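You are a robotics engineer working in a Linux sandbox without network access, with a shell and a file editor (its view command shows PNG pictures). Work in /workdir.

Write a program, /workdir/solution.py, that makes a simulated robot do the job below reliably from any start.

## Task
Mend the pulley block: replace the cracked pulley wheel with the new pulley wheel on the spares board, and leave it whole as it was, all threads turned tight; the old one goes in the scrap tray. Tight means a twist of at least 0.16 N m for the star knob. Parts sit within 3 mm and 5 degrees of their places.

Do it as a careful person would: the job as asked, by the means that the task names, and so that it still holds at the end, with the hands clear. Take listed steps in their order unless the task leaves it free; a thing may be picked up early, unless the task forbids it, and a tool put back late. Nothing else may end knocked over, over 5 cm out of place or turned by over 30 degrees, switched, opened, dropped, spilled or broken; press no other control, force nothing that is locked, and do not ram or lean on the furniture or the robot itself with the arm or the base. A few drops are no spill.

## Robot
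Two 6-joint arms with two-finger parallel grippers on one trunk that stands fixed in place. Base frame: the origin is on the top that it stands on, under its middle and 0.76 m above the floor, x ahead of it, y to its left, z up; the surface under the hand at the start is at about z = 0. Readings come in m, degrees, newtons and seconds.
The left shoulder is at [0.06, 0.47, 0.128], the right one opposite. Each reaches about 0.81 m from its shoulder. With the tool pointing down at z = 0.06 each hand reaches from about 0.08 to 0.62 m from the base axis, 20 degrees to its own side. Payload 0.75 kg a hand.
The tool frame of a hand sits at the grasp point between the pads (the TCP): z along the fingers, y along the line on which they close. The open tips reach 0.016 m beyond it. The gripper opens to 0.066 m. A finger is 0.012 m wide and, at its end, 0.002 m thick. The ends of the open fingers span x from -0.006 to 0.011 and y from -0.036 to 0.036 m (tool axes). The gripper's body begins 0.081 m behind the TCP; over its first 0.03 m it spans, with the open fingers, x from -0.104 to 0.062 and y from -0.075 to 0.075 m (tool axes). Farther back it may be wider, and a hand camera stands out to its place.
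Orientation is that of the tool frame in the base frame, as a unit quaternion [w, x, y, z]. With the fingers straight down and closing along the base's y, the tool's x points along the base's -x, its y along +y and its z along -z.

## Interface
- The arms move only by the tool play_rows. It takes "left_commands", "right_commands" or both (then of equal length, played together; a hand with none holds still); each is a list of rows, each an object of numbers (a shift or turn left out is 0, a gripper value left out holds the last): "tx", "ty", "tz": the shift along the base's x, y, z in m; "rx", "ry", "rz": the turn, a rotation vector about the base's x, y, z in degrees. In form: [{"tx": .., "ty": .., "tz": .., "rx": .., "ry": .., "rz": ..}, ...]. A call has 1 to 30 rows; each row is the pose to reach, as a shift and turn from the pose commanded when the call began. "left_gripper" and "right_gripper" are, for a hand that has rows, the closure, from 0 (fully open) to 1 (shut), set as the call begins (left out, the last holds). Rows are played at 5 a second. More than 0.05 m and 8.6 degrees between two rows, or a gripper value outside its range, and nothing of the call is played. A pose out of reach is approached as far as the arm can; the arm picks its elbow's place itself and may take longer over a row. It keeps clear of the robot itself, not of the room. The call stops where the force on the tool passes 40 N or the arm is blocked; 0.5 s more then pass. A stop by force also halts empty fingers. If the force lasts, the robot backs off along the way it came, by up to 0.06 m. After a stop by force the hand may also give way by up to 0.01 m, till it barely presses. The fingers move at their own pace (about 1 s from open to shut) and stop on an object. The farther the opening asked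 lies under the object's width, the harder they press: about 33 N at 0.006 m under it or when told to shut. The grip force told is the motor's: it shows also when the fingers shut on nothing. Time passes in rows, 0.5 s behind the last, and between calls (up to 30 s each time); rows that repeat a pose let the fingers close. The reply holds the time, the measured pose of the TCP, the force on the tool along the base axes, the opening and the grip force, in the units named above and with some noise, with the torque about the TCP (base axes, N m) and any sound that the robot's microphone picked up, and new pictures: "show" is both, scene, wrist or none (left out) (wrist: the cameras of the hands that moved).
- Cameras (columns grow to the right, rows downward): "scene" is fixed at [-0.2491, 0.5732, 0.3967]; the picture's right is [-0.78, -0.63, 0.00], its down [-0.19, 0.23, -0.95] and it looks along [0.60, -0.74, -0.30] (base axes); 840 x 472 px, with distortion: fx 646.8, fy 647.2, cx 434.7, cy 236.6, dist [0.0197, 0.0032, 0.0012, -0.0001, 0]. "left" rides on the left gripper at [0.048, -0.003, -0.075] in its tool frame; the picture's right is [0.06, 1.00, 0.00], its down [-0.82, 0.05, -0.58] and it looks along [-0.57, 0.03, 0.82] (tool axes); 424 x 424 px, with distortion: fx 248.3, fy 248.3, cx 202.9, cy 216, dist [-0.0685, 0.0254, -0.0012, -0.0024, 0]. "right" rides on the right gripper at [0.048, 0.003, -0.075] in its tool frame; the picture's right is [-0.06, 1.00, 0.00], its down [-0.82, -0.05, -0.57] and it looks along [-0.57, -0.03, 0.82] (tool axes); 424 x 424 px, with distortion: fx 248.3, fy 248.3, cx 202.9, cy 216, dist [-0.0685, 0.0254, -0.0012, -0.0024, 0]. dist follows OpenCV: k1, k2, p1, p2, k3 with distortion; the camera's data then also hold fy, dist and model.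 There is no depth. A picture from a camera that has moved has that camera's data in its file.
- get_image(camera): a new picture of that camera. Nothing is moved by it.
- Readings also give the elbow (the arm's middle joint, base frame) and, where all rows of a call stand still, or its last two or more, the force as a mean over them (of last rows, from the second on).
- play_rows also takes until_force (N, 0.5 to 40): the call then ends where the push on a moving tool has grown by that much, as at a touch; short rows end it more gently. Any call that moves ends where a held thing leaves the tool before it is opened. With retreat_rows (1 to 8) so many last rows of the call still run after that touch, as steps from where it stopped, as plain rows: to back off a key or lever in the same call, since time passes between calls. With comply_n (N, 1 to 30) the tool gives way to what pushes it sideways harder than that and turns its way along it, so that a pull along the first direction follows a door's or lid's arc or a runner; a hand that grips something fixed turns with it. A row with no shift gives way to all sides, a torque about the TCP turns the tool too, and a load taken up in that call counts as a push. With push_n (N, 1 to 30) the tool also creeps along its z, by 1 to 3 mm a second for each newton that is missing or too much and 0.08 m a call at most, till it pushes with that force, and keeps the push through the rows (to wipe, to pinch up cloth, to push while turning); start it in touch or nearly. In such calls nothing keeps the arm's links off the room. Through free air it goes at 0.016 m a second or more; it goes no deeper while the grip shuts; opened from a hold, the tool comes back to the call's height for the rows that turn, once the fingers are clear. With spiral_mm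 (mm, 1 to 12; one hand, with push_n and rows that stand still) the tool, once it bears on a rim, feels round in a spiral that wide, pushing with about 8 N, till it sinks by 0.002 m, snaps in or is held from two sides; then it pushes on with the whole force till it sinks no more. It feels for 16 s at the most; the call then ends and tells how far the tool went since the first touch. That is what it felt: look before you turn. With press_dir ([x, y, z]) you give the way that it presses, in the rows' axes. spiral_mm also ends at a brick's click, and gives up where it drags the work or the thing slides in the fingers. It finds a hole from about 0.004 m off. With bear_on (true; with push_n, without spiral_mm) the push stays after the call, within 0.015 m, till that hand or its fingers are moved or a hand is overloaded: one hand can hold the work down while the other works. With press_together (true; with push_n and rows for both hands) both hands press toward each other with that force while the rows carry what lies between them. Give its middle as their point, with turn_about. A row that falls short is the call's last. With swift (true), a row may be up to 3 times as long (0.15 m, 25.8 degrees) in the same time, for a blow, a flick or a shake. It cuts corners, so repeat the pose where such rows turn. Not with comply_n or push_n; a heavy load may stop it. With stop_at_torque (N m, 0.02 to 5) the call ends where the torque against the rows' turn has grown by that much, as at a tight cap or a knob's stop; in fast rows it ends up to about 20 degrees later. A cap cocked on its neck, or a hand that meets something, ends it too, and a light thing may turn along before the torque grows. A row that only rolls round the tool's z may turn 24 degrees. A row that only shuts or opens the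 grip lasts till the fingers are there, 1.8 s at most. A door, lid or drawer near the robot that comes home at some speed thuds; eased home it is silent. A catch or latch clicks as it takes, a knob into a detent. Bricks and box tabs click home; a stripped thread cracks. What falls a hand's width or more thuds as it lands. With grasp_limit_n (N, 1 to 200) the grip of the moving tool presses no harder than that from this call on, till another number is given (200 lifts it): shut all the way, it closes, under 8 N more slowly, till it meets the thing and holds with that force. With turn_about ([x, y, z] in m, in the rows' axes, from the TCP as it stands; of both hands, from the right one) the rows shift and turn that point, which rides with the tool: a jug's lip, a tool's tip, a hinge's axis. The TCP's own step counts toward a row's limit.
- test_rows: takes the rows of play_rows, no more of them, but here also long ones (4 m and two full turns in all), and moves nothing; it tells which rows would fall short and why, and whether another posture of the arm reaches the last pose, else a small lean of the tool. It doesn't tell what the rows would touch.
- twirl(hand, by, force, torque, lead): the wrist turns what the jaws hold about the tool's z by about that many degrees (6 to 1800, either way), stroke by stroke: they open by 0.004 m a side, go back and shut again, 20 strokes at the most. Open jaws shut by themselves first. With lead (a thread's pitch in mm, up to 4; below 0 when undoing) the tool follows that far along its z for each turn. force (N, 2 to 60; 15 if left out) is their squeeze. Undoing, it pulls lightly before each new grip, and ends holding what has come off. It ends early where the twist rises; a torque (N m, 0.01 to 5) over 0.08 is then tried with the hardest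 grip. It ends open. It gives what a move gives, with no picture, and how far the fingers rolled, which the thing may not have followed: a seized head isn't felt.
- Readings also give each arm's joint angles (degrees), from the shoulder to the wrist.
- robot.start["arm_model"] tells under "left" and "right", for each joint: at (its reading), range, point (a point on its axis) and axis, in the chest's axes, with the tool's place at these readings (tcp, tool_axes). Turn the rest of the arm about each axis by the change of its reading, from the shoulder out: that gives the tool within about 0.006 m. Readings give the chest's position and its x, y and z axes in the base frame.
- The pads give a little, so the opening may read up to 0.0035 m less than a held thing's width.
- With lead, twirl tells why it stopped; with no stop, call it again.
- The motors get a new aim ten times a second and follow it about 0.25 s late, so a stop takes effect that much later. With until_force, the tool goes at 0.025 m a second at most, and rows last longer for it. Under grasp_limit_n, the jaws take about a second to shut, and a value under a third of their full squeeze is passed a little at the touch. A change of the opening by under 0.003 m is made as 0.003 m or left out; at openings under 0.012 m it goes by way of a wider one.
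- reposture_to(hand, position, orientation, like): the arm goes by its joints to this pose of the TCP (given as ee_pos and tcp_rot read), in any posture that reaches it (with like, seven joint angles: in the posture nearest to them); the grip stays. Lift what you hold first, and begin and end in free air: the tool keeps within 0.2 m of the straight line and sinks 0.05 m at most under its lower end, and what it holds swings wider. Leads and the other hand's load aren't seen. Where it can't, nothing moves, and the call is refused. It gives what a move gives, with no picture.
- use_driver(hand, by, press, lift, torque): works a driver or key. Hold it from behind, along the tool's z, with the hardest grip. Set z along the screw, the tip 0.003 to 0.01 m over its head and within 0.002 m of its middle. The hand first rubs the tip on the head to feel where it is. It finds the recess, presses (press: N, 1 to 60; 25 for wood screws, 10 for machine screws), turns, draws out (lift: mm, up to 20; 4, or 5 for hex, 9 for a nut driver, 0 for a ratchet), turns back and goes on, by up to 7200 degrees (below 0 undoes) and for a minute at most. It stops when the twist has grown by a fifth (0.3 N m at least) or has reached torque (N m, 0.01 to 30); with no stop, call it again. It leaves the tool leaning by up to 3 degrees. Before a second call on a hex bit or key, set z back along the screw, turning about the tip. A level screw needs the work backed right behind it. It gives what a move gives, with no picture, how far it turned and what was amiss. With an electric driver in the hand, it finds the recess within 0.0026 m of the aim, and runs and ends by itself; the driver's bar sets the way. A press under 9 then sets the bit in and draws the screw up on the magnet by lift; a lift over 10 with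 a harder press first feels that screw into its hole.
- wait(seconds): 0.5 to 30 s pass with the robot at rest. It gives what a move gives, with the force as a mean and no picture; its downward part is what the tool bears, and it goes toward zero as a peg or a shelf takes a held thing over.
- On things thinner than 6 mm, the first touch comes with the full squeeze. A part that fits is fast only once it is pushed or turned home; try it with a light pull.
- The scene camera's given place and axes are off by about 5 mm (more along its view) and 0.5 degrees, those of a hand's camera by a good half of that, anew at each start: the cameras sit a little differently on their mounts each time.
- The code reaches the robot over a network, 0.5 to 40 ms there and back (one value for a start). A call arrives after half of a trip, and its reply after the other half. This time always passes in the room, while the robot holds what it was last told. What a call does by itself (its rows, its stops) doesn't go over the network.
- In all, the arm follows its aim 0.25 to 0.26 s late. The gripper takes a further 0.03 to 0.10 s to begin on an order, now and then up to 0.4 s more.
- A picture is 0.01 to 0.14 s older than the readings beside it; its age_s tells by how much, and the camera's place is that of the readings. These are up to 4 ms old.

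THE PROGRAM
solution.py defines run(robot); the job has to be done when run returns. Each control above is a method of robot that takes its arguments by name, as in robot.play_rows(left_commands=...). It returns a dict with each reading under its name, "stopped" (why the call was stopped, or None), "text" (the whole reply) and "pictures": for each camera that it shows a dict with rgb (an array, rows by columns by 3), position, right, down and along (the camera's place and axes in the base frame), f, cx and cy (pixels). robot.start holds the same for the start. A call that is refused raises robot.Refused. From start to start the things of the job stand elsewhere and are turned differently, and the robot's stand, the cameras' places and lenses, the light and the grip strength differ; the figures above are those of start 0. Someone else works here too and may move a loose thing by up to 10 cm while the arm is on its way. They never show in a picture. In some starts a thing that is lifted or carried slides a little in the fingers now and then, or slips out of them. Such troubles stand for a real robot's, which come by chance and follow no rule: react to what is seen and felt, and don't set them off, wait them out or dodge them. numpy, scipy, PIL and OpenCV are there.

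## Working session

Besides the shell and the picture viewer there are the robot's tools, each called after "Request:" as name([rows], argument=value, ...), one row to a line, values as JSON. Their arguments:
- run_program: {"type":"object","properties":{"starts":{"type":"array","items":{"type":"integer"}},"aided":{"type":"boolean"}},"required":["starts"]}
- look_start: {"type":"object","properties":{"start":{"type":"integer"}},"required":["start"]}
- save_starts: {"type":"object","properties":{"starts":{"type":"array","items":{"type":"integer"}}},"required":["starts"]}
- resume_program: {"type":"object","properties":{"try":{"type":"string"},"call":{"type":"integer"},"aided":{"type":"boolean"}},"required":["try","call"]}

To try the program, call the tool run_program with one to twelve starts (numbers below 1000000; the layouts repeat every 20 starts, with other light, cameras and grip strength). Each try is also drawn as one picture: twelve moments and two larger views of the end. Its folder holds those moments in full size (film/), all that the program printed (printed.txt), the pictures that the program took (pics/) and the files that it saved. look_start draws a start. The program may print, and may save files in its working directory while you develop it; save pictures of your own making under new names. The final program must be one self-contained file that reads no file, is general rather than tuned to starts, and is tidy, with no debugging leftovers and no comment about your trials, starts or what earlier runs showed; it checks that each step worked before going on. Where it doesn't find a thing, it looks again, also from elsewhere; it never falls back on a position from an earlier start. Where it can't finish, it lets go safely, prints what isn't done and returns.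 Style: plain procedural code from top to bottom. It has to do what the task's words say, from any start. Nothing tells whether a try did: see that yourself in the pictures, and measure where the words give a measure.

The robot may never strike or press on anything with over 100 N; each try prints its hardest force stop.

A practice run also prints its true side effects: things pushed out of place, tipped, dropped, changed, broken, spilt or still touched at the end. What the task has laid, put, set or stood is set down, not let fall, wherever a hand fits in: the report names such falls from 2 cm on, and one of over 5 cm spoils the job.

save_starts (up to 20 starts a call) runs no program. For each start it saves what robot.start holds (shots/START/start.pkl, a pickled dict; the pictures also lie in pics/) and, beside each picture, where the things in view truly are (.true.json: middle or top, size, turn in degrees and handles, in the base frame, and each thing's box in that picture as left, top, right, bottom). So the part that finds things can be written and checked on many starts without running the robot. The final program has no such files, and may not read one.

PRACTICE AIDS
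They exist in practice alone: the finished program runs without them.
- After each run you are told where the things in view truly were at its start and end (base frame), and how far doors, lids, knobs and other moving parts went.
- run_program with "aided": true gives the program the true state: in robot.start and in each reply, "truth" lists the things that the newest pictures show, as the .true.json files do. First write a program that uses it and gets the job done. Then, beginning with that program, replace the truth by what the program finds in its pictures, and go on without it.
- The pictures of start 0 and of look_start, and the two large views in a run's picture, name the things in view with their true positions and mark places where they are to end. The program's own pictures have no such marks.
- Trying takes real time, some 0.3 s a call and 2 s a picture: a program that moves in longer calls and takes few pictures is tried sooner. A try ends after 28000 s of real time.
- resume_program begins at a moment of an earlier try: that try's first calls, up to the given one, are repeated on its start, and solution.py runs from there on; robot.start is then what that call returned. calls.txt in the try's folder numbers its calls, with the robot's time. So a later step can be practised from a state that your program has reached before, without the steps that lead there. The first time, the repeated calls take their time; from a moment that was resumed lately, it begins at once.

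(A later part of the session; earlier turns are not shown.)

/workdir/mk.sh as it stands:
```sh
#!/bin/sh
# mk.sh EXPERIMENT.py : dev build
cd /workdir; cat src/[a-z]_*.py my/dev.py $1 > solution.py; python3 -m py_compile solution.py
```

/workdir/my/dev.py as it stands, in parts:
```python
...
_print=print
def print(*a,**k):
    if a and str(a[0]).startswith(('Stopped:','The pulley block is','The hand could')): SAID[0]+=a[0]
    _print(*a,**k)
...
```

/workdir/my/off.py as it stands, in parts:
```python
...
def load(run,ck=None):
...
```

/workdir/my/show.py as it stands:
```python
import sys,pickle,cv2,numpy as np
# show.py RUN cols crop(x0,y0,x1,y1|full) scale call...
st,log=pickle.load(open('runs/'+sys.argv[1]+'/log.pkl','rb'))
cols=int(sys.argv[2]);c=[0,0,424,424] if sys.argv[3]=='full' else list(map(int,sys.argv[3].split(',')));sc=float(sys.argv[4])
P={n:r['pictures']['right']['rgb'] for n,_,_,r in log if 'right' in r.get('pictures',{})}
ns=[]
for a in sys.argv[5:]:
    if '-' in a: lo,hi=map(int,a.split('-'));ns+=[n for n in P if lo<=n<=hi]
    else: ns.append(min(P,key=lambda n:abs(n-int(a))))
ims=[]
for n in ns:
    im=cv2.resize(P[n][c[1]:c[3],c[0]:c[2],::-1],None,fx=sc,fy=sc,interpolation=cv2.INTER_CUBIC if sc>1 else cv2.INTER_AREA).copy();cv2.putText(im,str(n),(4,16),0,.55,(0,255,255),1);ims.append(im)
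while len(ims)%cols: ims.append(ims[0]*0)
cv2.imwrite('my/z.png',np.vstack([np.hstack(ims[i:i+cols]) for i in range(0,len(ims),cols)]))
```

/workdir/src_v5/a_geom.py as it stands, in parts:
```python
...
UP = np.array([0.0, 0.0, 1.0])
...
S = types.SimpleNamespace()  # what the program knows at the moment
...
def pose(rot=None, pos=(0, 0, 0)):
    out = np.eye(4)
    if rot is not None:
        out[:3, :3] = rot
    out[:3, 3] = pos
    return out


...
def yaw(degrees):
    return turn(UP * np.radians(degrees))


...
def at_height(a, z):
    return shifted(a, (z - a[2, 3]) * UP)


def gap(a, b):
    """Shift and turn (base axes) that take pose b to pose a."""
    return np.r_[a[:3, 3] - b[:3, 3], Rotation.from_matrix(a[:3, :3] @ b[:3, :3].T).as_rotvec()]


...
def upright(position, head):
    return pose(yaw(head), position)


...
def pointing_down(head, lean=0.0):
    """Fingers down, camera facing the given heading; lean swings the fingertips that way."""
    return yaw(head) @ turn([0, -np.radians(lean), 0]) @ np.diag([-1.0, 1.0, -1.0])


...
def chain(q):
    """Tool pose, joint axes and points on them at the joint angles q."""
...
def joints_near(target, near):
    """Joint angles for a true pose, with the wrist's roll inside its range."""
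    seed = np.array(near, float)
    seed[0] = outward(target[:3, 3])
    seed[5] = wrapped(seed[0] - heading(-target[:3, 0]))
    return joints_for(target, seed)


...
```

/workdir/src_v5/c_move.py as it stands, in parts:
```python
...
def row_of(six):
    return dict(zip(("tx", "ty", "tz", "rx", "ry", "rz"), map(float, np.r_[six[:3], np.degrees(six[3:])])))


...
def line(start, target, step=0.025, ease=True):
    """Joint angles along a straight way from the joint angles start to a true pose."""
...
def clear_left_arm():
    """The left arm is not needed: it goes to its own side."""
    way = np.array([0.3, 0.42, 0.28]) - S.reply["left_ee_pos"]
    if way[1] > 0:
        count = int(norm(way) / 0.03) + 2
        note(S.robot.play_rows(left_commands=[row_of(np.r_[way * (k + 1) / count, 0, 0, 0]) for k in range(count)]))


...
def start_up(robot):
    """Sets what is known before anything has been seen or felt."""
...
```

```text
truly, at the start (base frame, m): pulley bracket middle [0.214, -0.17, 0.038], turned -61.0 degrees; pulley wheel middle [0.189, -0.126, 0.031], turned -61.0 degrees; nylon washer middle [0.189, -0.126, 0.062], turned -61.0 degrees; pulley wheel middle [0.233, -0.457, 0.019], turned -66.0 degrees; nylon washer middle [0.238, -0.214, 0.062], turned -61.0 degrees; cover plate middle [0.214, -0.17, 0.054], turned -61.0 degrees; star knob middle [0.189, -0.126, 0.079], turned -61.0 degrees; star knob middle [0.238, -0.214, 0.079], turned -61.0 degrees; cracked pulley wheel middle [0.238, -0.214, 0.031], turned -61.0 degrees; scrap top [0.207, 0.116, 0.004], turned -118.0 degrees; shorts middle [0.489, 0.509, 0.01], its own corners (two of the hem, then the upper outer ends) [[0.227, 0.606, 0.002], [0.277, 0.375, 0.002], [0.742, 0.438, 0.014],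 [0.687, 0.636, 0.002]], the middle of its top edge [0.722, 0.519, 0.006], 49% lying open; sports vest middle [0.47, 0.607, 0.037], its own corners (two of the hem, then the upper outer ends) [[0.264, 0.647, 0.002], [0.693, 0.584, 0.009], [0.564, 0.615, 0.041], [0.338, 0.648, 0.04]], the middle of its top edge [0.446, 0.621, 0.072], 30% lying open; tee shirt middle [0.486, 0.31, 0.022], its own corners (two of the hem, then the upper outer ends) [[0.741, 0.196, 0.003], [0.741, 0.358, 0.009], [0.396, 0.405, 0.035], [0.385, 0.203, 0.046]], the middle of its top edge [0.265, 0.314, 0.008], 34% lying open; table box left latch middle [0.287, -0.577, 0.119], turned to 148.0 degrees (shut 0.0, open 150.0); spares board middle [0.259, -0.486, 0.011], turned -101.0 degrees; pulley block leaflet middle [0.461, -0.066, 0.133], turned -96.0 degrees
truly, at the end (base frame, m): pulley bracket middle [0.208, -0.175, 0.038], turned -61.0 degrees; brass spacer middle [0.184, -0.131, 0.046], turned -61.0 degrees; pulley wheel middle [0.184, -0.131, 0.031], turned -61.0 degrees; nylon washer middle [0.265, -0.339, 0.004], turned -62.0 degrees; pulley wheel middle [0.231, -0.219, 0.031], turned 18.0 degrees; cover plate middle [0.153, -0.279, 0.004], turned -61.0 degrees; star knob middle [0.244, -0.039, 0.013], turned 87.0 degrees; star knob middle [0.276, -0.1, 0.013], turned 89.0 degrees; cracked pulley wheel middle [0.206, 0.102, 0.014], turned -106.0 degrees; scrap top [0.209, 0.115, 0.004], turned -118.0 degrees; shorts middle [0.489, 0.509, 0.01], its own corners (two of the hem, then the upper outer ends) [[0.227, 0.606, 0.002], [0.277, 0.375, 0.002], [0.742, 0.438, 0.014], [0.687, 0.636, 0.002]], the middle of its top edge [0.722, 0.519, 0.006], 49% lying open; sports vest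 middle [0.47, 0.607, 0.037], its own corners (two of the hem, then the upper outer ends) [[0.264, 0.647, 0.002], [0.693, 0.584, 0.009], [0.564, 0.615, 0.041], [0.338, 0.648, 0.04]], the middle of its top edge [0.446, 0.621, 0.072], 30% lying open; tee shirt middle [0.486, 0.31, 0.022], its own corners (two of the hem, then the upper outer ends) [[0.741, 0.196, 0.003], [0.741, 0.358, 0.009], [0.396, 0.405, 0.035], [0.385, 0.203, 0.046]], the middle of its top edge [0.265, 0.314, 0.008], 34% lying open; pulley block leaflet middle [0.461, -0.066, 0.133], turned -96.0 degrees; spares board middle [0.259, -0.486, 0.011], turned -101.0 degrees; table box left latch middle [0.287, -0.577, 0.119], turned to 148.0 degrees (shut 0.0, open 150.0)
truly, parts that move: table box left latch turns from 0 (shut) to 150 (open) degrees: 148 at the start, 148 to 148 on the way, 148 at the end
                                                                                                                                                                                                                                                                                                                                                                                                                                                                                                                                                                                                                                                                                                                                                                                                                                                                                                                                                                                                                                                                                                                                                                                                                                                                                                                                                                                                                                                                                                                                                                    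                                                                                                                                                                                                                                                                                                                                                                                                                                                                                                                                                                                                                                                                                                                                                                                                                                      
done Stopped: the arm is blocked. Not done: put on the spacer, put on the cover plate, put on the washer, put on the washer, screw on the star knob, screw 
calls 379 real 435 sim 793.1

start 133: the program ran to its end; ended at 1388 s after 647 calls; force stops 0; side effects: none; picture: runs/035_start133/film.png
truly, at the start (base frame, m): pulley bracket middle [0.236, -0.102, 0.038], turned -140.0 degrees; brass spacer middle [0.274, -0.07, 0.046], turned -140.0 degrees; pulley wheel middle [0.274, -0.07, 0.031], turned -140.0 degrees; nylon washer middle [0.274, -0.07, 0.062], turned -140.0 degrees; brass spacer middle [0.198, -0.134, 0.046], turned -140.0 degrees; pulley wheel middle [0.246, -0.382, 0.019], turned 0.0 degrees; nylon washer middle [0.198, -0.134, 0.062], turned -140.0 degrees; cover plate middle [0.236, -0.102, 0.054], turned -140.0 degrees; star knob middle [0.274, -0.07, 0.079], turned -140.0 degrees; star knob middle [0.198, -0.134, 0.079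], turned -140.0 degrees; cracked pulley wheel middle [0.198, -0.134, 0.031], turned -140.0 degrees; scrap top [0.267, 0.137, 0.004], turned -97.0 degrees; scrap tray middle [0.267, 0.137, 0.016], turned -97.0 degrees; spares board middle [0.255, -0.346, 0.011], turned -106.0 degrees; pulley block leaflet middle [0.522, -0.103, 0.133], turned -83.0 degrees; table box left latch middle [0.287, -0.527, 0.119], turned to 148.0 degrees (shut 0.0, open 150.0)
truly, at the end (base frame, m): pulley bracket middle [0.232, -0.108, 0.038], turned -140.0 degrees; brass spacer middle [0.27, -0.076, 0.046], turned -140.0 degrees; pulley wheel middle [0.27, -0.076, 0.031], turned -140.0 degrees; nylon washer middle [0.269, -0.076, 0.062], turned -140.0 degrees; brass spacer middle [0.194, -0.14, 0.046], turned -139.0 degrees; pulley wheel middle [0.194, -0.14, 0.031], turned -48.0 degrees; nylon washer middle [0.194, -0.14, 0.062], turned -139.0 degrees; cover plate middle [0.232, -0.107, 0.054], turned -140.0 degrees; star knob middle [0.27, -0.076, 0.079], turned 81.0 degrees; star knob middle [0.194, -0.141, 0.079], turned 83.0 degrees; cracked pulley wheel middle [0.262, 0.124, 0.014], turned -109.0 degrees; scrap top [0.266, 0.138, 0.004], turned -97.0 degrees; spares board middle [0.255, -0.346, 0.011], turned -106.0 degrees; pulley block leaflet middle [0.522, -0.103, 0.133], turned -83.0 degrees; table box left latch middle [0.287, -0.527, 0.119], turned to 148.0 degrees (shut 0.0, open 150.0); tee shirt middle [0.486, 0.36, 0.022], its own corners (two of the hem, then the upper outer ends) [[0.741, 0.246, 0.003], [0.74, 0.409, 0.009], [0.396, 0.455, 0.035], [0.385, 0.253, 0.046]], the middle of its top edge [0.265, 0.364, 0.008], 34% lying open
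truly, parts that move: table box left latch turns from 0 (shut) to 150 (open) degrees: 148 at the start, 148 to 148 on the way, 148 at the end
                                                                                                                                                                                                                                                                                                                                                                                                                                                                                                                                                                                                                                                                                                                                                                                                                                                                                                                                                                                                                                                                                                                                                                                                                                                                                                                                                                                                                                                                                                                                                                                                                                                                                                                                                                                                                                                                                                                                                                                                                                                                                                                                                                                                                                                                                                                                                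                                                                                                                                      
done The pulley block is mended, and the cracked wheel lies in the scrap tray.
calls 647 real 812 sim 1388.2

start 134: the program ran to its end; ended at 1436 s after 648 calls; force stops 0; side effects: none; picture: runs/035_start134/film.png
truly, at the start (base frame, m): pulley bracket middle [0.312, -0.175, 0.038], turned -114.0 degrees; pulley wheel middle [0.332, -0.13, 0.031], turned -114.0 degrees; nylon washer middle [0.332, -0.13, 0.062], turned -114.0 degrees; pulley wheel middle [0.238, -0.46, 0.017], turned -104.0 degrees; nylon washer middle [0.292, -0.221, 0.062], turned -114.0 degrees; cover plate middle [0.312, -0.175, 0.054], turned -114.0 degrees; star knob middle [0.332, -0.13, 0.079], turned -114.0 degrees; star knob middle [0.292, -0.221, 0.079], turned -114.0 degrees; cracked pulley wheel middle [0.292, -0.221, 0.031], turned -114.0 degrees; scrap top [0.243, 0.148, 0.004], turned -81.0 degrees; table box left latch middle [0.287, -0.527, 0.119], turned to 148.0 degrees (shut 0.0, open 150.0); scrap tray middle [0.243, 0.148, 0.016], turned -81.0 degrees; spares board middle [0.254, -0.394, 0.011], turned -93.0 degrees; pulley block leaflet middle [0.533, -0.178, 0.133], turned -93.0 degrees; storage box middle [0.29, -0.7, 0.08], turned -89.0 degrees; table box carry handle middle [0.537, -0.69, 0.018], turned to -0.0 degrees (shut 0.0, open 92.0)
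truly, at the end (base frame, m): pulley bracket middle [0.305, -0.178, 0.038], turned -113.0 degrees; pulley wheel middle [0.325, -0.132, 0.031], turned -113.0 degrees; nylon washer middle [0.325, -0.132, 0.062], turned -114.0 degrees; pulley wheel middle [0.285, -0.223, 0.031], turned -84.0 degrees; nylon washer middle [0.285, -0.223, 0.062], turned -113.0 degrees; cover plate middle [0.305, -0.178, 0.054], turned -113.0 degrees; star knob middle [0.325, -0.132, 0.079], turned 133.0 degrees; star knob middle [0.285, -0.224, 0.079], turned 125.0 degrees; cracked pulley wheel middle [0.238, 0.135, 0.014], turned -107.0 degrees; scrap top [0.243, 0.148, 0.004], turned -81.0 degrees; spares board middle [0.255, -0.394, 0.011], turned -92.0 degrees; pulley block leaflet middle [0.533, -0.178, 0.133], turned -93.0 degrees; table box left latch middle [0.287, -0.527, 0.119], turned to 150.0 degrees (shut 0.0, open 150.0); tee shirt middle [0.486, 0.36, 0.022], its own corners (two of the hem, then the upper outer ends) [[0.741, 0.246, 0.003], [0.741, 0.408, 0.009], [0.396, 0.455, 0.035], [0.385, 0.253, 0.046]], the middle of its top edge [0.265, 0.364, 0.008], 34% lying open; shorts middle [0.489, 0.559, 0.01], its own corners (two of the hem, then the upper outer ends) [[0.227, 0.656, 0.002], [0.277, 0.425, 0.002], [0.742, 0.488, 0.014], [0.687, 0.686, 0.002]], the middle of its top edge [0.722, 0.569, 0.006], 49% lying open; sports vest middle [0.47, 0.657, 0.037], its own corners (two of the hem, then the upper outer ends) [[0.264, 0.697, 0.002], [0.693, 0.634, 0.009], [0.564, 0.665, 0.041], [0.338, 0.698, 0.04]], the middle of its top edge [0.446, 0.671, 0.072], 30% lying open
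truly, parts that move: table box left latch turns from 0 (shut) to 150 (open) degrees: 148 at the start, 148 to 150 on the way, 150 at the end; table box carry handle turns from 0 (shut) to 92 (open) degrees: -0 at the start, -0 to -0 on the way, -0 at the end
                                                                                                                                                                                                                                                                                                                                                                                                                                                                                                                                                                                                                                                                                                                                                                                                                                                                                                                                                                                                                                                                                                                                                                                                                                                                                                                                                                                                                                                                                                                                                                                                                                                                                                                                                                                                                                                                                                                                                                                                                                                                                                                                                                                                                          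                                                                                                                                                                                                                                                            
done The pulley block is mended, and the cracked wheel lies in the scrap tray.
calls 648 real 833 sim 1436.3

start 135: the program ran to its end; ended at 1477 s after 698 calls; force stops 0; side effects: none; picture: runs/035_start135/film.png
truly, at the start (base frame, m): pulley bracket middle [0.306, -0.097, 0.038], turned -114.0 degrees; pulley wheel middle [0.327, -0.051, 0.031], turned -114.0 degrees; nylon washer middle [0.327, -0.051, 0.062], turned -114.0 degrees; pulley wheel middle [0.312, -0.375, 0.019], turned -112.0 degrees; nylon washer middle [0.286, -0.143, 0.062], turned -114.0 degrees; cover plate middle [0.306, -0.097, 0.054], turned -114.0 degrees; star knob middle [0.327, -0.051, 0.079], turned -114.0 degrees; star knob middle [0.286, -0.143, 0.079], turned -114.0 degrees; cracked pulley wheel middle [0.286, -0.143, 0.031], turned -114.0 degrees; scrap tray middle [0.24, 0.143, 0.016], turned -86.0 degrees; pulley block leaflet middle [0.544, -0.112, 0.133], turned -98.0 degrees; spares board middle [0.298, -0.343, 0.011], turned -90.0 degrees; table box left latch middle [0.337, -0.527, 0.119], turned to 148.0 degrees (shut 0.0, open 150.0); tee shirt middle [0.536, 0.36, 0.022], its own corners (two of the hem, then the upper outer ends) [[0.791, 0.246, 0.003], [0.791, 0.408, 0.009], [0.446, 0.455, 0.035], [0.435, 0.253, 0.046]], the middle of its top edge [0.315, 0.364, 0.008], 34% lying open
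truly, at the end (base frame, m): pulley bracket middle [0.295, -0.108, 0.038], turned -116.0 degrees; pulley wheel middle [0.317, -0.063, 0.031], turned -116.0 degrees; nylon washer middle [0.317, -0.063, 0.062], turned -116.0 degrees; pulley wheel middle [0.273, -0.152, 0.031], turned -146.0 degrees; nylon washer middle [0.273, -0.152, 0.062], turned -116.0 degrees; cover plate middle [0.295, -0.108, 0.054], turned -116.0 degrees; star knob middle [0.317, -0.063, 0.079], turned 134.0 degrees; star knob middle [0.273, -0.153, 0.079], turned 129.0 degrees; cracked pulley wheel middle [0.235, 0.13, 0.014], turned -106.0 degrees; spares board middle [0.298, -0.343, 0.011], turned -90.0 degrees; table box left latch middle [0.337, -0.527, 0.119], turned to 148.0 degrees (shut 0.0, open 150.0); pulley block leaflet middle [0.544, -0.112, 0.133], turned -98.0 degrees; tee shirt middle [0.536, 0.36, 0.022], its own corners (two of the hem, then the upper outer ends) [[0.791, 0.246, 0.003], [0.791, 0.408, 0.009], [0.446, 0.455, 0.035], [0.435, 0.253, 0.046]], the middle of its top edge [0.315, 0.364, 0.008], 34% lying open; shorts middle [0.539, 0.559, 0.01], its own corners (two of the hem, then the upper outer ends) [[0.277, 0.656, 0.002], [0.327, 0.425, 0.002], [0.792, 0.488, 0.014], [0.737, 0.686, 0.002]], the middle of its top edge [0.772, 0.569, 0.006], 49% lying open; scrap tray middle [0.241, 0.144, 0.016], turned -86.0 degrees; sports vest middle [0.52, 0.657, 0.037], its own corners (two of the hem, then the upper outer ends) [[0.314, 0.697, 0.002], [0.743, 0.634, 0.009], [0.614, 0.665, 0.041], [0.388, 0.698, 0.04]], the middle of its top edge [0.496, 0.671, 0.072], 30% lying open
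truly, parts that move: table box left latch turns from 0 (shut) to 150 (open) degrees: 148 at the start, 148 to 148 on the way, 148 at the end
                                                                                                                                                                                                                                                                                                                                                                                                                                                                                                                                                                                                                                                                                                                                                                                                                                                                                                                                                                                                                                                                                                                                                                                                                                                                                                                                                                                                                                                                                                                                                                                                                                                                                                                                                                                                                                                                                                                                                                                                                                                                                                                                                                                                                                                                                                                                                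                                                                                                                                      
done The pulley block is mended, and the cracked wheel lies in the scrap tray.
calls 698 real 857 sim 1477.0

start 136: the program ran to its end; ended at 1374 s after 632 calls; force stops 0; side effects: none; picture: runs/035_start136/film.png
truly, at the start (base frame, m): pulley bracket middle [0.297, -0.123, 0.038], turned -69.0 degrees; pulley wheel middle [0.278, -0.077, 0.031], turned -69.0 degrees; nylon washer middle [0.278, -0.077, 0.062], turned -69.0 degrees; brass spacer middle [0.315, -0.17, 0.046], turned -69.0 degrees; pulley wheel middle [0.314, -0.397, 0.019], turned -60.0 degrees; nylon washer middle [0.315, -0.17, 0.062], turned -69.0 degrees; cover plate middle [0.297, -0.123, 0.054], turned -69.0 degrees; star knob middle [0.278, -0.077, 0.079], turned -69.0 degrees; star knob middle [0.315, -0.17, 0.079], turned -69.0 degrees; cracked pulley wheel middle [0.315, -0.17, 0.031], turned -69.0 degrees; scrap top [0.274, 0.109, 0.004], turned -57.0 degrees; scrap tray middle [0.274, 0.109, 0.016], turned -57.0 degrees; spares board middle [0.266, -0.365, 0.011], turned -109.0 degrees; pulley block leaflet middle [0.513, -0.143, 0.133], turned -95.0 degrees; table box left latch middle [0.287, -0.527, 0.119], turned to 148.0 degrees (shut 0.0, open 150.0)
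truly, at the end (base frame, m): pulley bracket middle [0.288, -0.129, 0.038], turned -67.0 degrees; pulley wheel middle [0.269, -0.083, 0.031], turned -67.0 degrees; nylon washer middle [0.269, -0.083, 0.062], turned -67.0 degrees; brass spacer middle [0.308, -0.175, 0.046], turned -67.0 degrees; pulley wheel middle [0.308, -0.174, 0.031], turned -38.0 degrees; nylon washer middle [0.308, -0.175, 0.062], turned -65.0 degrees; cover plate middle [0.288, -0.129, 0.054], turned -67.0 degrees; star knob middle [0.268, -0.083, 0.079], turned -153.0 degrees; star knob middle [0.308, -0.175, 0.079], turned -171.0 degrees; cracked pulley wheel middle [0.268, 0.095, 0.014], turned -109.0 degrees; scrap top [0.274, 0.109, 0.004], turned -57.0 degrees; spares board middle [0.266, -0.365, 0.011], turned -109.0 degrees; pulley block leaflet middle [0.513, -0.143, 0.133], turned -95.0 degrees; table box left latch middle [0.287, -0.527, 0.119], turned to 148.0 degrees (shut 0.0, open 150.0); tee shirt middle [0.486, 0.36, 0.022], its own corners (two of the hem, then the upper outer ends) [[0.741, 0.246, 0.003], [0.74, 0.409, 0.009], [0.396, 0.455, 0.035], [0.385, 0.253, 0.046]], the middle of its top edge [0.265, 0.364, 0.008], 34% lying open; shorts middle [0.489, 0.559, 0.01], its own corners (two of the hem, then the upper outer ends) [[0.227, 0.656, 0.002], [0.277, 0.425, 0.002], [0.742, 0.488, 0.014], [0.687, 0.686, 0.002]], the middle of its top edge [0.722, 0.57, 0.006], 49% lying open
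truly, parts that move: table box left latch turns from 0 (shut) to 150 (open) degrees: 148 at the start, 148 to 148 on the way, 148 at the end
                                                                                                                                                                                                                                                                                                                                                                                                                                                                                                                                                                                                                                                                                                                                                                                                                                                                                                                                                                                                                                                                                                                                                                                                                                                                                                                                                                                                                                                                                                                                                                                                                                                                                                                                                                                                                                                                                                                                                                                                                                                                                                                                                                                                                                                                                                                                                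                                                                                                                                      
done The pulley block is mended, and the cracked wheel lies in the scrap tray.
calls 632 real 807 sim 1374.2

start 137: the program ran to its end; ended at 1501 s after 704 calls; force stops 0; side effects: none; picture: runs/035_start137/film.png
truly, at the start (base frame, m): pulley bracket middle [0.328, -0.144, 0.038], turned -88.0 degrees; pulley wheel middle [0.326, -0.094, 0.031], turned -88.0 degrees; nylon washer middle [0.326, -0.094, 0.062], turned -88.0 degrees; pulley wheel middle [0.275, -0.431, 0.019], turned 159.0 degrees; nylon washer middle [0.33, -0.194, 0.062], turned -88.0 degrees; cover plate middle [0.328, -0.144, 0.054], turned -88.0 degrees; star knob middle [0.326, -0.094, 0.079], turned -88.0 degrees; star knob middle [0.33, -0.194, 0.079], turned -88.0 degrees; cracked pulley wheel middle [0.33, -0.194, 0.031], turned -88.0 degrees; scrap top [0.232, 0.089, 0.004], turned -73.0 degrees; tee shirt middle [0.486, 0.36, 0.022], its own corners (two of the hem, then the upper outer ends) [[0.741, 0.246, 0.003], [0.741, 0.408, 0.009], [0.396, 0.455, 0.035], [0.385, 0.253, 0.046]], the middle of its top edge [0.265, 0.364, 0.008], 34% lying open; shorts middle [0.489, 0.559, 0.01], its own corners (two of the hem, then the upper outer ends) [[0.227, 0.656, 0.002], [0.277, 0.425, 0.002], [0.742, 0.488, 0.014], [0.687, 0.686, 0.002]], the middle of its top edge [0.722, 0.569, 0.006], 49% lying open; sports vest middle [0.47, 0.657, 0.037], its own corners (two of the hem, then the upper outer ends) [[0.264, 0.697, 0.002], [0.693, 0.634, 0.009], [0.564, 0.665, 0.041], [0.338, 0.698, 0.04]], the middle of its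 top edge [0.446, 0.671, 0.072], 30% lying open; spares board middle [0.283, -0.379, 0.011], turned -106.0 degrees; pulley block leaflet middle [0.543, -0.173, 0.133], turned -99.0 degrees; table box left latch middle [0.287, -0.527, 0.119], turned to 148.0 degrees (shut 0.0, open 150.0)
truly, at the end (base frame, m): pulley bracket middle [0.319, -0.148, 0.038], turned -87.0 degrees; pulley wheel middle [0.317, -0.098, 0.031], turned -87.0 degrees; nylon washer middle [0.316, -0.098, 0.062], turned -87.0 degrees; pulley wheel middle [0.321, -0.198, 0.031], turned 171.0 degrees; nylon washer middle [0.322, -0.197, 0.062], turned -87.0 degrees; cover plate middle [0.319, -0.148, 0.054], turned -88.0 degrees; star knob middle [0.317, -0.098, 0.079], turned 135.0 degrees; star knob middle [0.321, -0.198, 0.079], turned 179.0 degrees; cracked pulley wheel middle [0.225, 0.075, 0.014], turned -107.0 degrees; tee shirt middle [0.486, 0.36, 0.022], its own corners (two of the hem, then the upper outer ends) [[0.741, 0.246, 0.003], [0.741, 0.408, 0.009], [0.396, 0.455, 0.035], [0.385, 0.253, 0.046]], the middle of its top edge [0.265, 0.364, 0.008], 34% lying open; shorts middle [0.489, 0.559, 0.01], its own corners (two of the hem, then the upper outer ends) [[0.227, 0.656, 0.002], [0.277, 0.425, 0.002], [0.742, 0.488, 0.014], [0.687, 0.686, 0.002]], the middle of its top edge [0.722, 0.569, 0.006], 49% lying open; sports vest middle [0.47, 0.657, 0.037], its own corners (two of the hem, then the upper outer ends) [[0.264, 0.697, 0.002], [0.693, 0.634, 0.009], [0.564, 0.665, 0.041], [0.338, 0.698, 0.04]], the middle of its top edge [0.446, 0.671, 0.072], 30% lying open; spares board middle [0.282, -0.379, 0.011], turned -106.0 degrees; pulley block leaflet middle [0.543, -0.173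, 0.133], turned -99.0 degrees; table box left latch middle [0.287, -0.527, 0.119], turned to 148.0 degrees (shut 0.0, open 150.0); scrap tray middle [0.232, 0.089, 0.016], turned -73.0 degrees
truly, parts that move: table box left latch turns from 0 (shut) to 150 (open) degrees: 148 at the start, 148 to 148 on the way, 148 at the end
                                                                                                                                                                                                                                                                                                                                                                                                                                                                                                                                                                                                                                                                                                                                                                                                                                                                                                                                                                                                                                                                                                                                                                                                                                                                                                                                                                                                                                                                                                                                                                                                                                                                                                                                                                                                                                                                                                                                                                                                                                                                                                                                              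                                                                                                                                                                                                                                                                                                                                        
done The pulley block is mended, and the cracked wheel lies in the scrap tray.
calls 704 real 863 sim 1501.0
```

```bash
cd /workdir; grep -v '^ *$' runs/035_start119/printed.txt | awk '$1>=262' | grep -E "spacer|washer" | cut -c1-190 | head -24; echo; grep -v '^ *$' runs/035_start119/printed.txt | grep -E "free_spot|find\(washer.*0.02" | cut -c1-190; echo ======;  grep -v '^ *$' runs/035_start132/printed.txt | awk '$1>=345' | cut -c1-190 | tail -32
```

```text
 267 > park(spacer)
  267 free_spot(spacer) -> <[  75. -140.    0.] y115 t0.0> 
   269 find(spacer, pic, <[  74.7 -138.9   43.4] y115 t0.2>, 0.008, 6) -> <[  74.5 -138.6   43.3] y115 t0.2> 39 0.93 true-est [-5.5 -2.4  0.2] yaw -65.0 tilt 0
  269 check_hold(spacer) -> pic <[ 3.   0.  17.6] y-180 t179.6>
  269 > lower(spacer, <[  73.7 -137.2   17.5] y-65 t179.6>, 0)
  273 > locate(spacer)
   275 find(spacer, pic, <[  74.8 -140.1    0. ] y115 t0.0>, 0.02, 12) -> <[  74.4 -140.6   -0. ] y115 t0.0> 39 0.75 true-est [-5.4 -1.4  0.5] yaw -65.0 tilt 0
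328 > put_on(spacer)
 330 > take(spacer, None, 0)
  330 > locate(spacer)
   332 find(spacer, pic, <[  74.4 -140.6   -0. ] y115 t0.0>, 0.02, 12) -> <[  74.5 -140.7   -0.1] y115 t0.0> 40 0.77 true-est [-5.5 -1.3  0.6] yaw -65.0 tilt 0
  332 choose_grasp(spacer, 115.4, 0) -> [..] 115 0
  332 > try_to_take(spacer, 115.4, 0)
   336 find(spacer, pic, <[  74.5 -140.7   -0.1] y115 t0.0>, 0.01) -> None 
  336 > locate(spacer)
   338 find(spacer, pic, <[  74.5 -140.7   -0.1] y115 t0.0>, 0.02, 12) -> None 14 0.27
   338 > search(spacer, [ 0.07 -0.14 -0.  ], [..])
    340 find(spacer, pic, <[  74.5 -140.7    0. ] y0 t0.0>, 0.2, 180, 0.0024, 0.4, [..], [..]) -> None 
    342 find(spacer, pic, <[  74.5 -140.7    0. ] y0 t0.0>, 0.2, 180, 0.0024, 0.4, [..], [..]) -> None 28 0.60
    344 find(spacer, pic, <[  74.5 -140.7    0. ] y0 t0.0>, 0.2, 180, 0.0024, 0.4, [..], [..]) -> None 34 0.65
    346 find(spacer, pic, <[ 140. -150.    0.] y0 t0.0>, 0.2, 180, 0.0024, 0.4, [..], [..]) -> None 23 0.44
    348 find(spacer, pic, <[ 140. -300.    0.] y0 t0.0>, 0.2, 180, 0.0024, 0.4, [..], [..]) -> None 
    350 find(spacer, pic, <[ 300. -150.    0.] y0 t0.0>, 0.2, 180, 0.0024, 0.4, [..], [..]) -> None 
    352 find(spacer, pic, <[300.   0.   0.] y0 t0.0>, 0.2, 180, 0.0024, 0.4, [..], [..]) -> None 25 0.48

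39 free_spot(cover plate) -> <[ 145. -155.    0.] y115 t0.0> 
  106 free_spot(star knob) -> <[285.  -5.   0.] y115 t0.0> 
  187 free_spot(star knob) -> <[310. -70.   0.] y114 t0.0> 
  207 free_spot(washer) -> <[ 220. -250.    0.] y116 t0.0> 
   215 find(washer, pic, <[ 220.4 -249.5    0. ] y115 t0.0>, 0.02, 12) -> <[ 219.6 -250.1   -0.1] y115 t0.0> 49 0.82 true-est [-5.6 -1.9  0.1] yaw -65.0 tilt 0
  226 free_spot(washer) -> <[ 275. -250.    0.] y115 t0.0> 
   234 find(washer, pic, <[ 276.2 -250.4   -0. ] y116 t0.0>, 0.02, 12) -> <[ 276.  -250.7   -0.1] y116 t0.0> 52 0.87 true-est [-6.  -2.3  0.1] yaw -65.0 tilt 0
  246 free_spot(cover plate) -> <[ 140. -155.    0.] y115 t0.0> 
  267 free_spot(spacer) -> <[  75. -140.    0.] y115 t0.0> 
======
  352 creep(0.06443, 0.004) -> 0.0006362 hand [-46.5   1.   63.8] h0 z[-0.4 -0. ] q7 -63 gap 65.9 F[0.3, 0.2, -6.3] M[0.22, -0.17, 0.02]
352 > put_on(spacer)
 352 > sight_block()
  354 track_block(pic, 8) -> True <[ 207.3 -166.5    0. ] y120 t0.0> true ([0.208, -0.175, 0.038], -61.0, 0)
 354 > take(spacer, None, 0)
  354 > locate(spacer)
   356 find(spacer, pic, <[  94.6 -165.    -0.1] y120 t0.0>, 0.02, 12) -> None 52 1.00
   356 > search(spacer, [ 0.09 -0.17 -0.  ], [..])
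    358 find(spacer, pic, <[  94.6 -165.     0. ] y0 t0.0>, 0.2, 180, 0.0024, 0.4, [..], [..]) -> None 28 0.54
    360 find(spacer, pic, <[  94.6 -165.     0. ] y0 t0.0>, 0.2, 180, 0.0024, 0.4, [..], [..]) -> <[  94.4 -164.3    0. ] y-0 t0.0> 34 0.65 true-est [ 0.6 -6.7  0.5] yaw -62.0 tilt 0
    362 find(spacer, pic, <[  94.4 -164.3    0. ] y-0 t0.0>, 0.02, 12) -> <[  95.  -164.8   -0. ] y0 t0.0> 35 0.67 true-est [-0.  -6.2  0.5] yaw -62.0 tilt 0
  362 choose_grasp(spacer, 120, 0) -> [..] 120 0
  362 > try_to_take(spacer, 120, 0)
   363 grip(0.0349) -> None hand [ 58.1  96.2 149.4] h0 z[ 0.1 -0.2] q7 -37 gap 34.9 F[-1.3, 1.6, 4.1] M[-0.26, -0.07, -0.03]
   365 creep(0.04629, 0.002) -> 0.001123 hand [60.9 97.2 45.2] h-0 z[-0.1  0.3] q7 -36 gap 34.9 F[0.0, -0.2, -7.2] M[0.25, -0.01, 0.04]
   366 find(spacer, pic, <[  95.  -164.8   -0. ] y0 t0.0>, 0.01) -> None 
  366 > locate(spacer)
   368 find(spacer, pic, <[  95.  -164.8   -0. ] y0 t0.0>, 0.02, 12) -> None 16 0.31
   368 > search(spacer, [ 0.1  -0.16 -0.  ], [..])
    370 find(spacer, pic, <[  95.  -164.8    0. ] y0 t0.0>, 0.2, 180, 0.0024, 0.4, [..], [..]) -> <[  26.9 -120.7   -0. ] y0 t0.0> 30 0.58 true-est [ 2.1 -4.3  0.5] yaw -58.0 tilt 0
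    372 find(spacer, pic, <[  26.9 -120.7   -0. ] y0 t0.0>, 0.02, 12) -> <[  27.6 -121.    -0.1] y0 t0.0> 46 0.88 true-est [ 1.4 -4.   0.6] yaw -58.0 tilt 0
  372 choose_grasp(spacer, 120, 0) -> [..] 120 0
  372 > try_to_take(spacer, 120, 0)
   373 grip(0.0349) -> None hand [131.1 132.3 148.5] h-0 z[-0.1  0. ] q7 -25 gap 34.9 F[1.6, -3.3, 0.2] M[-0.21, 0.05, -0.05]
    374 TEXT right hand out of reach, approached as far as the arm can: row 6 (row 6: the arm would meet the robot's body; short by 0.012 m and 0.0 degrees)
    375 TEXT right hand out of reach, approached as far as the arm can: row 3 (row 3: the arm would meet the robot's body; short by 0.008 m and 0.0 degrees)
    376 TEXT right hand out of reach, approached as far as the arm can: row 3 (row 3: the arm would meet the robot's body; short by 0.003 m and 0.0 degrees)
Stopped: the arm is blocked. Not done: put on the spacer, put on the cover plate, put on the washer, put on the washer, screw on the star knob, screw on the star knob, throw out the cracked 
 377 grip(0.0552) -> None hand [131.8 134.4  37.1] h0 z[ 0.2 -0.1] q7 -25 gap 55.1 F[-0.6, 0.0, 3.8] M[-0.05, 0.04, -0.03]
378 release() -> None 75.5 75.2
done Stopped: the arm is blocked. Not done: put on the spacer, put on the cover plate, put on the washer, put on the washer, screw on the star knob, screw 
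calls 379 real 435 sim 793.1
```

```bash
cd /workdir; python3 my/show.py 035_start130 3 full 0.9 1-14
```

```text
(no output)
```

View /workdir/my/z.png

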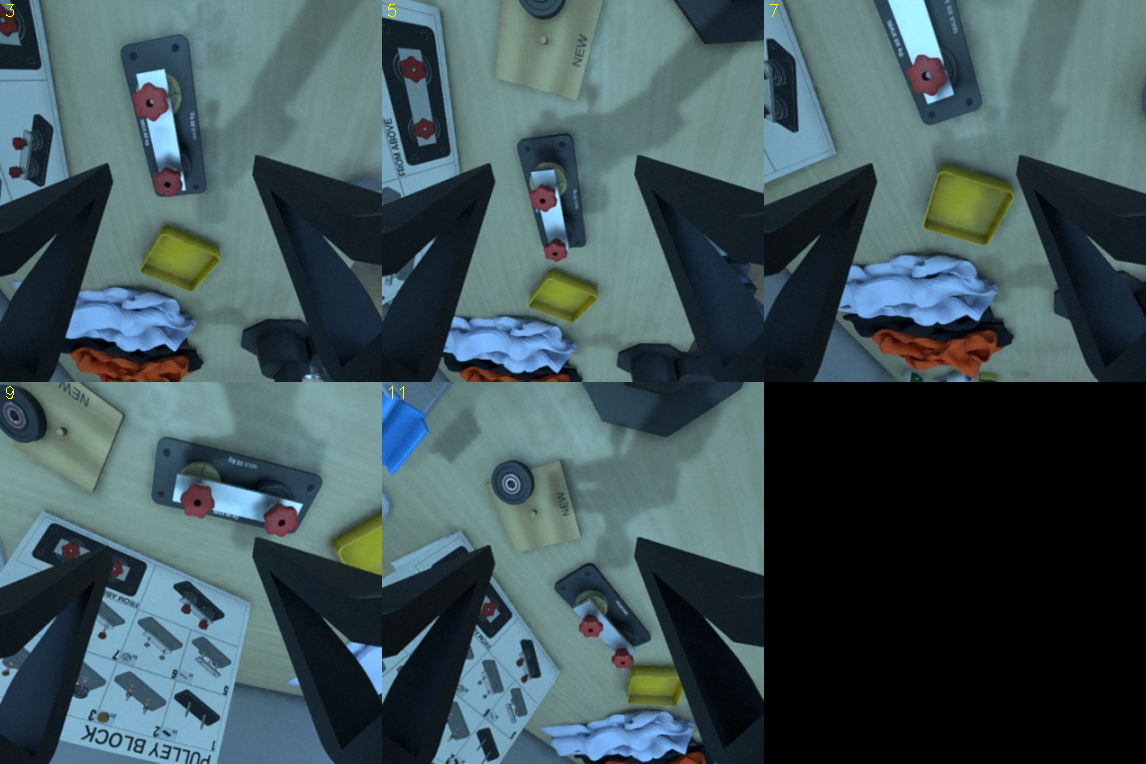

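```bash
cd /workdir; cat > my/tr.py <<'E'
import pickle,sys
# tr.py RUN name from to : true places as they change
st,log=pickle.load(open('/workdir/runs/'+sys.argv[1]+'/log.pkl','rb'));last=None
for n,_,_,r in log:
    t=r.get('truth',[]);t=t['things'] if isinstance(t,dict) else t
    x=sorted((x['centre'],x['tilt']) for x in t if x['name']==sys.argv[2] and x['centre'][2]<0.03)
    if int(sys.argv[3])<=n<=int(sys.argv[4]) and r.get('pictures') and x!=last: print(n,x);last=x
E
python3 my/tr.py 035_start119 "brass spacer" 270 365 | head -12; python3 my/tr.py 035_start132 "brass spacer" 270 380 | head -12; grep -E "STOPPED|free_spot" runs/035_start132/printed.txt | cut -c1-170; python3 - <<'E'
import pickle,cv2,numpy as np
ims=[]
for run,ns in (('035_start119',(332,338,340,342)),('035_start132',(356,360,366,372))):
    st,log=pickle.load(open('runs/'+run+'/log.pkl','rb'))
    P={n:r['pictures']['right']['rgb'] for n,_,_,r in log if 'right' in r.get('pictures',{})}
    for n in ns:
        im=cv2.resize(P[n][...,::-1],(340,340),interpolation=cv2.INTER_AREA).copy();cv2.putText(im,run[-3:]+':%d'%n,(4,16),0,.55,(0,255,255),1);ims.append(im)
cv2.imwrite('my/z.png',np.vstack([np.hstack(ims[:4]),np.hstack(ims[4:])]))
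E
```

```text
275 [([0.069, -0.142, 0.005], 0)]
277 []
279 [([0.069, -0.142, 0.005], 0)]
292 []
302 [([0.069, -0.142, 0.005], 0), ([0.229, -0.133, 0.017], 0)]
308 [([0.069, -0.142, 0.005], 0), ([0.187, -0.043, 0.017], 0), ([0.229, -0.133, 0.017], 0)]
316 [([0.229, -0.133, 0.017], 0)]
318 []
330 [([0.069, -0.142, 0.005], 0)]
336 [([0.06, -0.052, 0.005], 0)]
346 []
348 [([0.06, -0.052, 0.005], 0)]
273 [([0.095, -0.171, 0.005], 0)]
275 []
301 [([0.231, -0.219, 0.017], 0)]
303 [([0.095, -0.171, 0.005], 0), ([0.231, -0.219, 0.017], 0)]
307 []
318 [([0.095, -0.171, 0.005], 0)]
342 []
356 [([0.095, -0.171, 0.005], 0)]
366 [([0.029, -0.125, 0.005], 0)]
38 free_spot(cover plate) -> <[ 120. -190.    0.] y120 t0.0> 
  104 free_spot(star knob) -> <[275. -90.   0.] y120 t0.0> 
  182 free_spot(star knob) -> <[240. -30.   0.] y118 t0.0> 
  203 free_spot(washer) -> <[  65. -205.    0.] y120 t0.0> 
  223 free_spot(washer) -> <[ 270. -330.    0.] y120 t0.0> 
  245 free_spot(cover plate) -> <[ 155. -270.    0.] y120 t0.0> 
  265 free_spot(spacer) -> <[  95. -165.    0.] y120 t0.0> 
     312 STOPPED stopped in row 13 (right hand): the force on the tool passed its limit at 43 N (the readings are from after the stop); the commanded pose is now the meas
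  315 free_spot(new wheel) -> <[  25. -150.    0.] y120 t0.0> 
```

View /workdir/my/z.png

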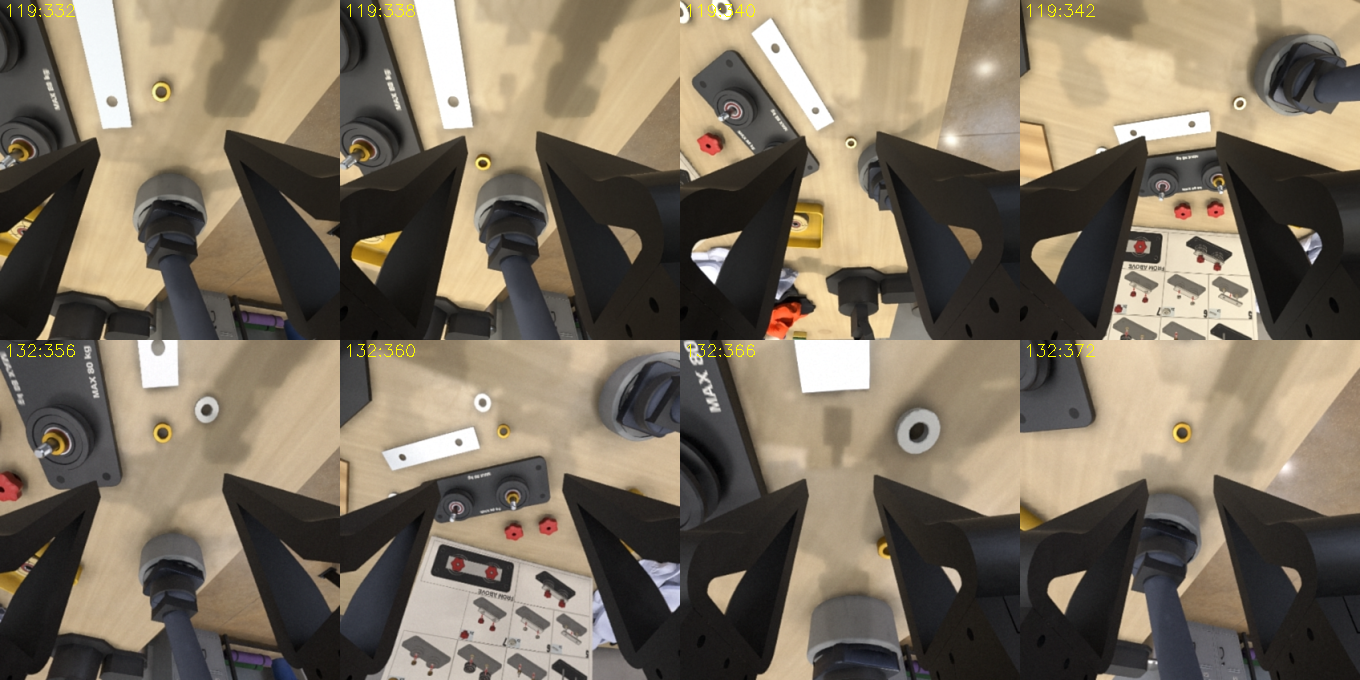

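```bash
cd /workdir; grep -v '^ *$' runs/035_start132/printed.txt | awk '$1>=298 && $1<=335' | cut -c1-200 | head -34; grep -l test_rows my/*.py; cat $(grep -l test_rows my/*.py | tail -1); grep -E "new wheel" runs/035_start134/printed.txt | cut -c1-200 | head -12
```

```text
  299 find(cracked wheel, pic, <[196.6 110.8   4. ] y0 t0.0>, 0.02, 12) -> <[198.  111.1   3.9] y0 t0.0> 86 0.90 true-est [ 8.  -9.1  0.1] yaw -106.0 tilt 0
299 > put_on(new wheel)
 299 > sight_block()
  301 track_block(pic, 8) -> True <[ 207.9 -166.2    0. ] y120 t0.0> true ([0.208, -0.175, 0.038], -61.0, 0)
 301 > take(new wheel, 96.37, -10)
  301 > locate(new wheel)
   303 find(new wheel, pic, <[ 239.3 -447.6    9.9] y0 t0.0>, 0.02, 12) -> <[ 239.3 -447.6    9.7] y0 t0.1> 105 0.97 true-est [-6.3 -9.4 -0.7] yaw -66.0 tilt 0
  303 choose_grasp(new wheel, 96.37, -10) -> [..] 36 -10
  303 > try_to_take(new wheel, 36.37, -10)
   304 grip(0.0722) -> None hand [-257.6  113.9  152.9] h-0 z[-0.2 -0.8] q7 -113 gap 64.4 F[7.5, 1.8, 1.2] M[0.1, -0.11, -0.03]
   306 creep(0.06808, 0.002) -> -0.0006794 hand [-259.5  107.8   68.8] h-83 z[-1.1  9.7] q7 -23 gap 64.4 F[1.7, -0.3, -6.7] M[0.02, -0.28, 0.07]
   307 find(new wheel, pic, <[ 239.3 -447.6    9.7] y0 t0.1>, 0.01) -> <[ 239.2 -447.9    9.4] y-0 t0.1> 103 0.95 true-est [-6.2 -9.1 -0.4] yaw -66.0 tilt 0
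   311 settle(<[ 243.  -445.1   51.8] y-144 t170.0>) -> None hand [-259.1  108.5   51.5] h-84 z[-1.2  9.9] q7 -22 gap 64.4 F[0.3, 0.5, 4.6] M[0.05, 0.22, -0.08]
     312 STOPPED stopped in row 13 (right hand): the force on the tool passed its limit at 43 N (the readings are from after the stop); the commanded pose is now the measured one
   312 creep(0.02879, 0.002) -> 0.006983 hand [-258.7  107.8   35.8] h-85 z[-1.4  9.4] q7 -20 gap 65.5 F[0.7, 2.3, 6.1] M[-0.15, -0.45, -0.03]
   313 grip(0) -> None hand [-259.   107.9   35.9] h-84 z[-1.4  9.4] q7 -20 gap 56.9 F[1.8, -0.4, -0.3] M[0.03, 0.04, -0.05]
   314 creep(0.05187) -> -0.002615 hand [-258.8  106.6   54.5] h-84 z[-1.5  8.8] q7 -21 gap 56.9 F[0.3, 0.8, -9.4] M[-0.01, -0.25, 0.08]
  315 find(new wheel, pic, <[ 240.7 -447.    28.2] y36 t0.7>, 0.008, 6) -> <[ 241.1 -446.8   28.2] y36 t0.7> 93 0.93 true-est [-6.  -9.1 -0.2] yaw -66.0 tilt 1
 315 check_hold(new wheel) -> pic <[ 0.7 -0.  26.9] y-180 t170.4>
 315 > park(new wheel)
  315 free_spot(new wheel) -> <[  25. -150.    0.] y120 t0.0> 
   318 find(new wheel, pic, <[  26.1 -152.2   32.7] y120 t0.3>, 0.008, 6) -> <[  26.1 -152.1   32.7] y120 t0.2> 89 0.89 true-est [ 0.9 -3.9  1.3] yaw 19.0 tilt 0
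  318 check_hold(new wheel) -> pic <[ 0.7 -0.  26.9] y-180 t170.3>
  318 > lower(new wheel, <[  22.2 -145.6   26.4] y-60 t170.3>, 0)
   320 creep(0.02642, 0.002) -> -0.0003896 hand [111.  150.3  26. ] h-0 z[-9.6 -0.5] q7 -19 gap 56.9 F[-0.3, 1.3, 3.4] M[-0.23, -0.01, -0.04]
   321 grip(0.0659) -> None hand [110.3 150.4  25.2] h-0 z[-9.6 -0.4] q7 -19 gap 65.9 F[-0.8, 0.5, 3.5] M[-0.16, -0.11, 0.0]
   322 creep(0.04916, 0.004) -> 0.001627 hand [110.7 150.4  47.5] h-0 z[-9.7 -0.4] q7 -19 gap 65.9 F[0.4, 0.4, -8.0] M[0.29, 0.0, 0.04]
  322 > locate(new wheel)
   324 find(new wheel, pic, <[  25.1 -149.4   -0. ] y120 t0.0>, 0.02, 12) -> <[  24.7 -149.3   -0.4] y120 t0.0> 108 1.00 true-est [ 1.3 -4.7  0.4] yaw 18.0 tilt 0
 324 > take(new wheel)
  324 > locate(new wheel)
   326 find(new wheel, pic, <[  24.7 -149.3   -0.4] y120 t0.0>, 0.02, 12) -> <[  24.6 -149.3   -0.7] y120 t0.0> 108 1.00 true-est [ 1.4 -4.7  0.7] yaw 18.0 tilt 0
  326 choose_grasp(new wheel, 119.9, 0) -> [..] 120 0
  326 > try_to_take(new wheel, 119.9, 0)
my/e20.py
def experiment(robot):
    start_up(robot);clear_left_arm()
    sh=S.points[0]*[1,1,0]
    def test(targets):
        first=chain(S.aim)[0]
        return robot.r.test_rows(right_commands=[row_of(gap(t,first)) for t in targets])
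    r=test([pose(pointing_down(92,-10),[.212,-.396,z]) for z in (.1,.06,.04,.02)])
    print({k:v for k,v in r.items() if k!='pictures'})
    r=test([pose(pointing_down(20,0),[.212,-.396,z]) for z in (.1,.02)])
    print({k:v for k,v in r.items() if k!='pictures'})
    out=[];t=time.time()
    for direction in (25,80):
      for lean in (-10,0,10):
        for rel in (-120,-90,-60,-30,0,30,60,90,120):
            rs=np.arange(.26,.09,-.01)
            r=test([pose(pointing_down(direction+rel,lean),sh+yaw(direction)[:,0]*x+.02*UP) for x in rs])
            out.append((direction,lean,rel,r['text']))
    print(time.time()-t)
    pickle.dump(out,open('tests.pkl','wb'))
35 > search(new wheel, [ 0.35 -0.45  0.  ], [..])
 37 find(new wheel, pic, <[ 330.  -445.9    0. ] y0 t0.0>, 0.2, 180, 0.0024, 0.4, [..], [..]) -> <[ 242.3 -460.7    0.1] y0 t0.0> 56 0.52 true-est [-4.3  0.7  6.9] yaw -104.0 tilt 15
 39 find(new wheel, pic, <[ 242.3 -460.7    0.1] y0 t0.0>, 0.02, 12) -> <[ 246.3 -458.5    6.1] y0 t14.4> 103 0.95 true-est [-7.8  0.9  1.2] yaw -104.0 tilt 15
302 > put_on(new wheel)
 304 > take(new wheel, 76.03, -10)
  304 > locate(new wheel)
   306 find(new wheel, pic, <[ 246.3 -458.5    6.1] y0 t14.4>, 0.02, 12) -> <[ 246.4 -458.7    6.1] y0 t14.4> 98 0.91 true-est [-8.   1.1  1.2] yaw -104.0 tilt 15
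  306 choose_grasp(new wheel, 76.03, -10) -> [..] 46 -10
  306 > try_to_take(new wheel, 46.03, -10)
   310 find(new wheel, pic, <[ 246.4 -458.7    6.1] y0 t14.4>, 0.01) -> <[ 246.7 -458.7    6.1] y0 t14.4> 101 0.94 true-est [-8.2  1.1  1.2] yaw -104.0 tilt 15
  317 find(new wheel, pic, <[ 249.2 -457.8   23.6] y46 t14.5>, 0.008, 6) -> <[ 249.5 -458.1   24.1] y46 t14.6> 81 0.80 true-est [-8.   0.6  1.2] yaw -104.0 tilt 15
 317 check_hold(new wheel) -> pic <[-0.1  1.  19.2] y180 t156.8>
```

```bash
cd /workdir; cat > my/e31.py <<'E'
def experiment(robot):
    start_up(robot);clear_left_arm()
    out=[]
    for direction in (-120,-90,-60,-30,0,30):
      for z in (.018,.125):
       for lean in (-30,-15,0,15,30):
        for rel in range(-180,180,30):
            head=direction+180+rel;rs=np.arange(.22,.035,-.01)
            T=[pose(pointing_down(head,lean),yaw(direction)[:,0]*x+z*UP) for x in rs]
            if abs(joints_near(T[8],[0,20,100,0,60,0])[5])>160 or (z>.1 and lean not in(0,30)): continue
            S.verge=upright([0,-1,0],-90)
            try: path=line(S.goal,at_height(T[0],.2))
            except Trouble: continue
            first=chain(S.aim)[0];pre=[chain(q)[0] for q in path[len(path)//4::max(1,len(path)//4)]][:5]
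            try: r=robot.r.test_rows(right_commands=[row_of(gap(t,first)) for t in pre+T])
            except robot.Refused as e: out.append((direction,z,lean,rel,len(pre),'REFUSED '+str(e)));continue
            out.append((direction,z,lean,rel,len(pre),r['text']))
    pickle.dump(out,open('tests.pkl','wb'));_print({k:v for k,v in r.items() if k!='pictures'})
E
./mk.sh my/e31.py
```

```text
(no output)
```

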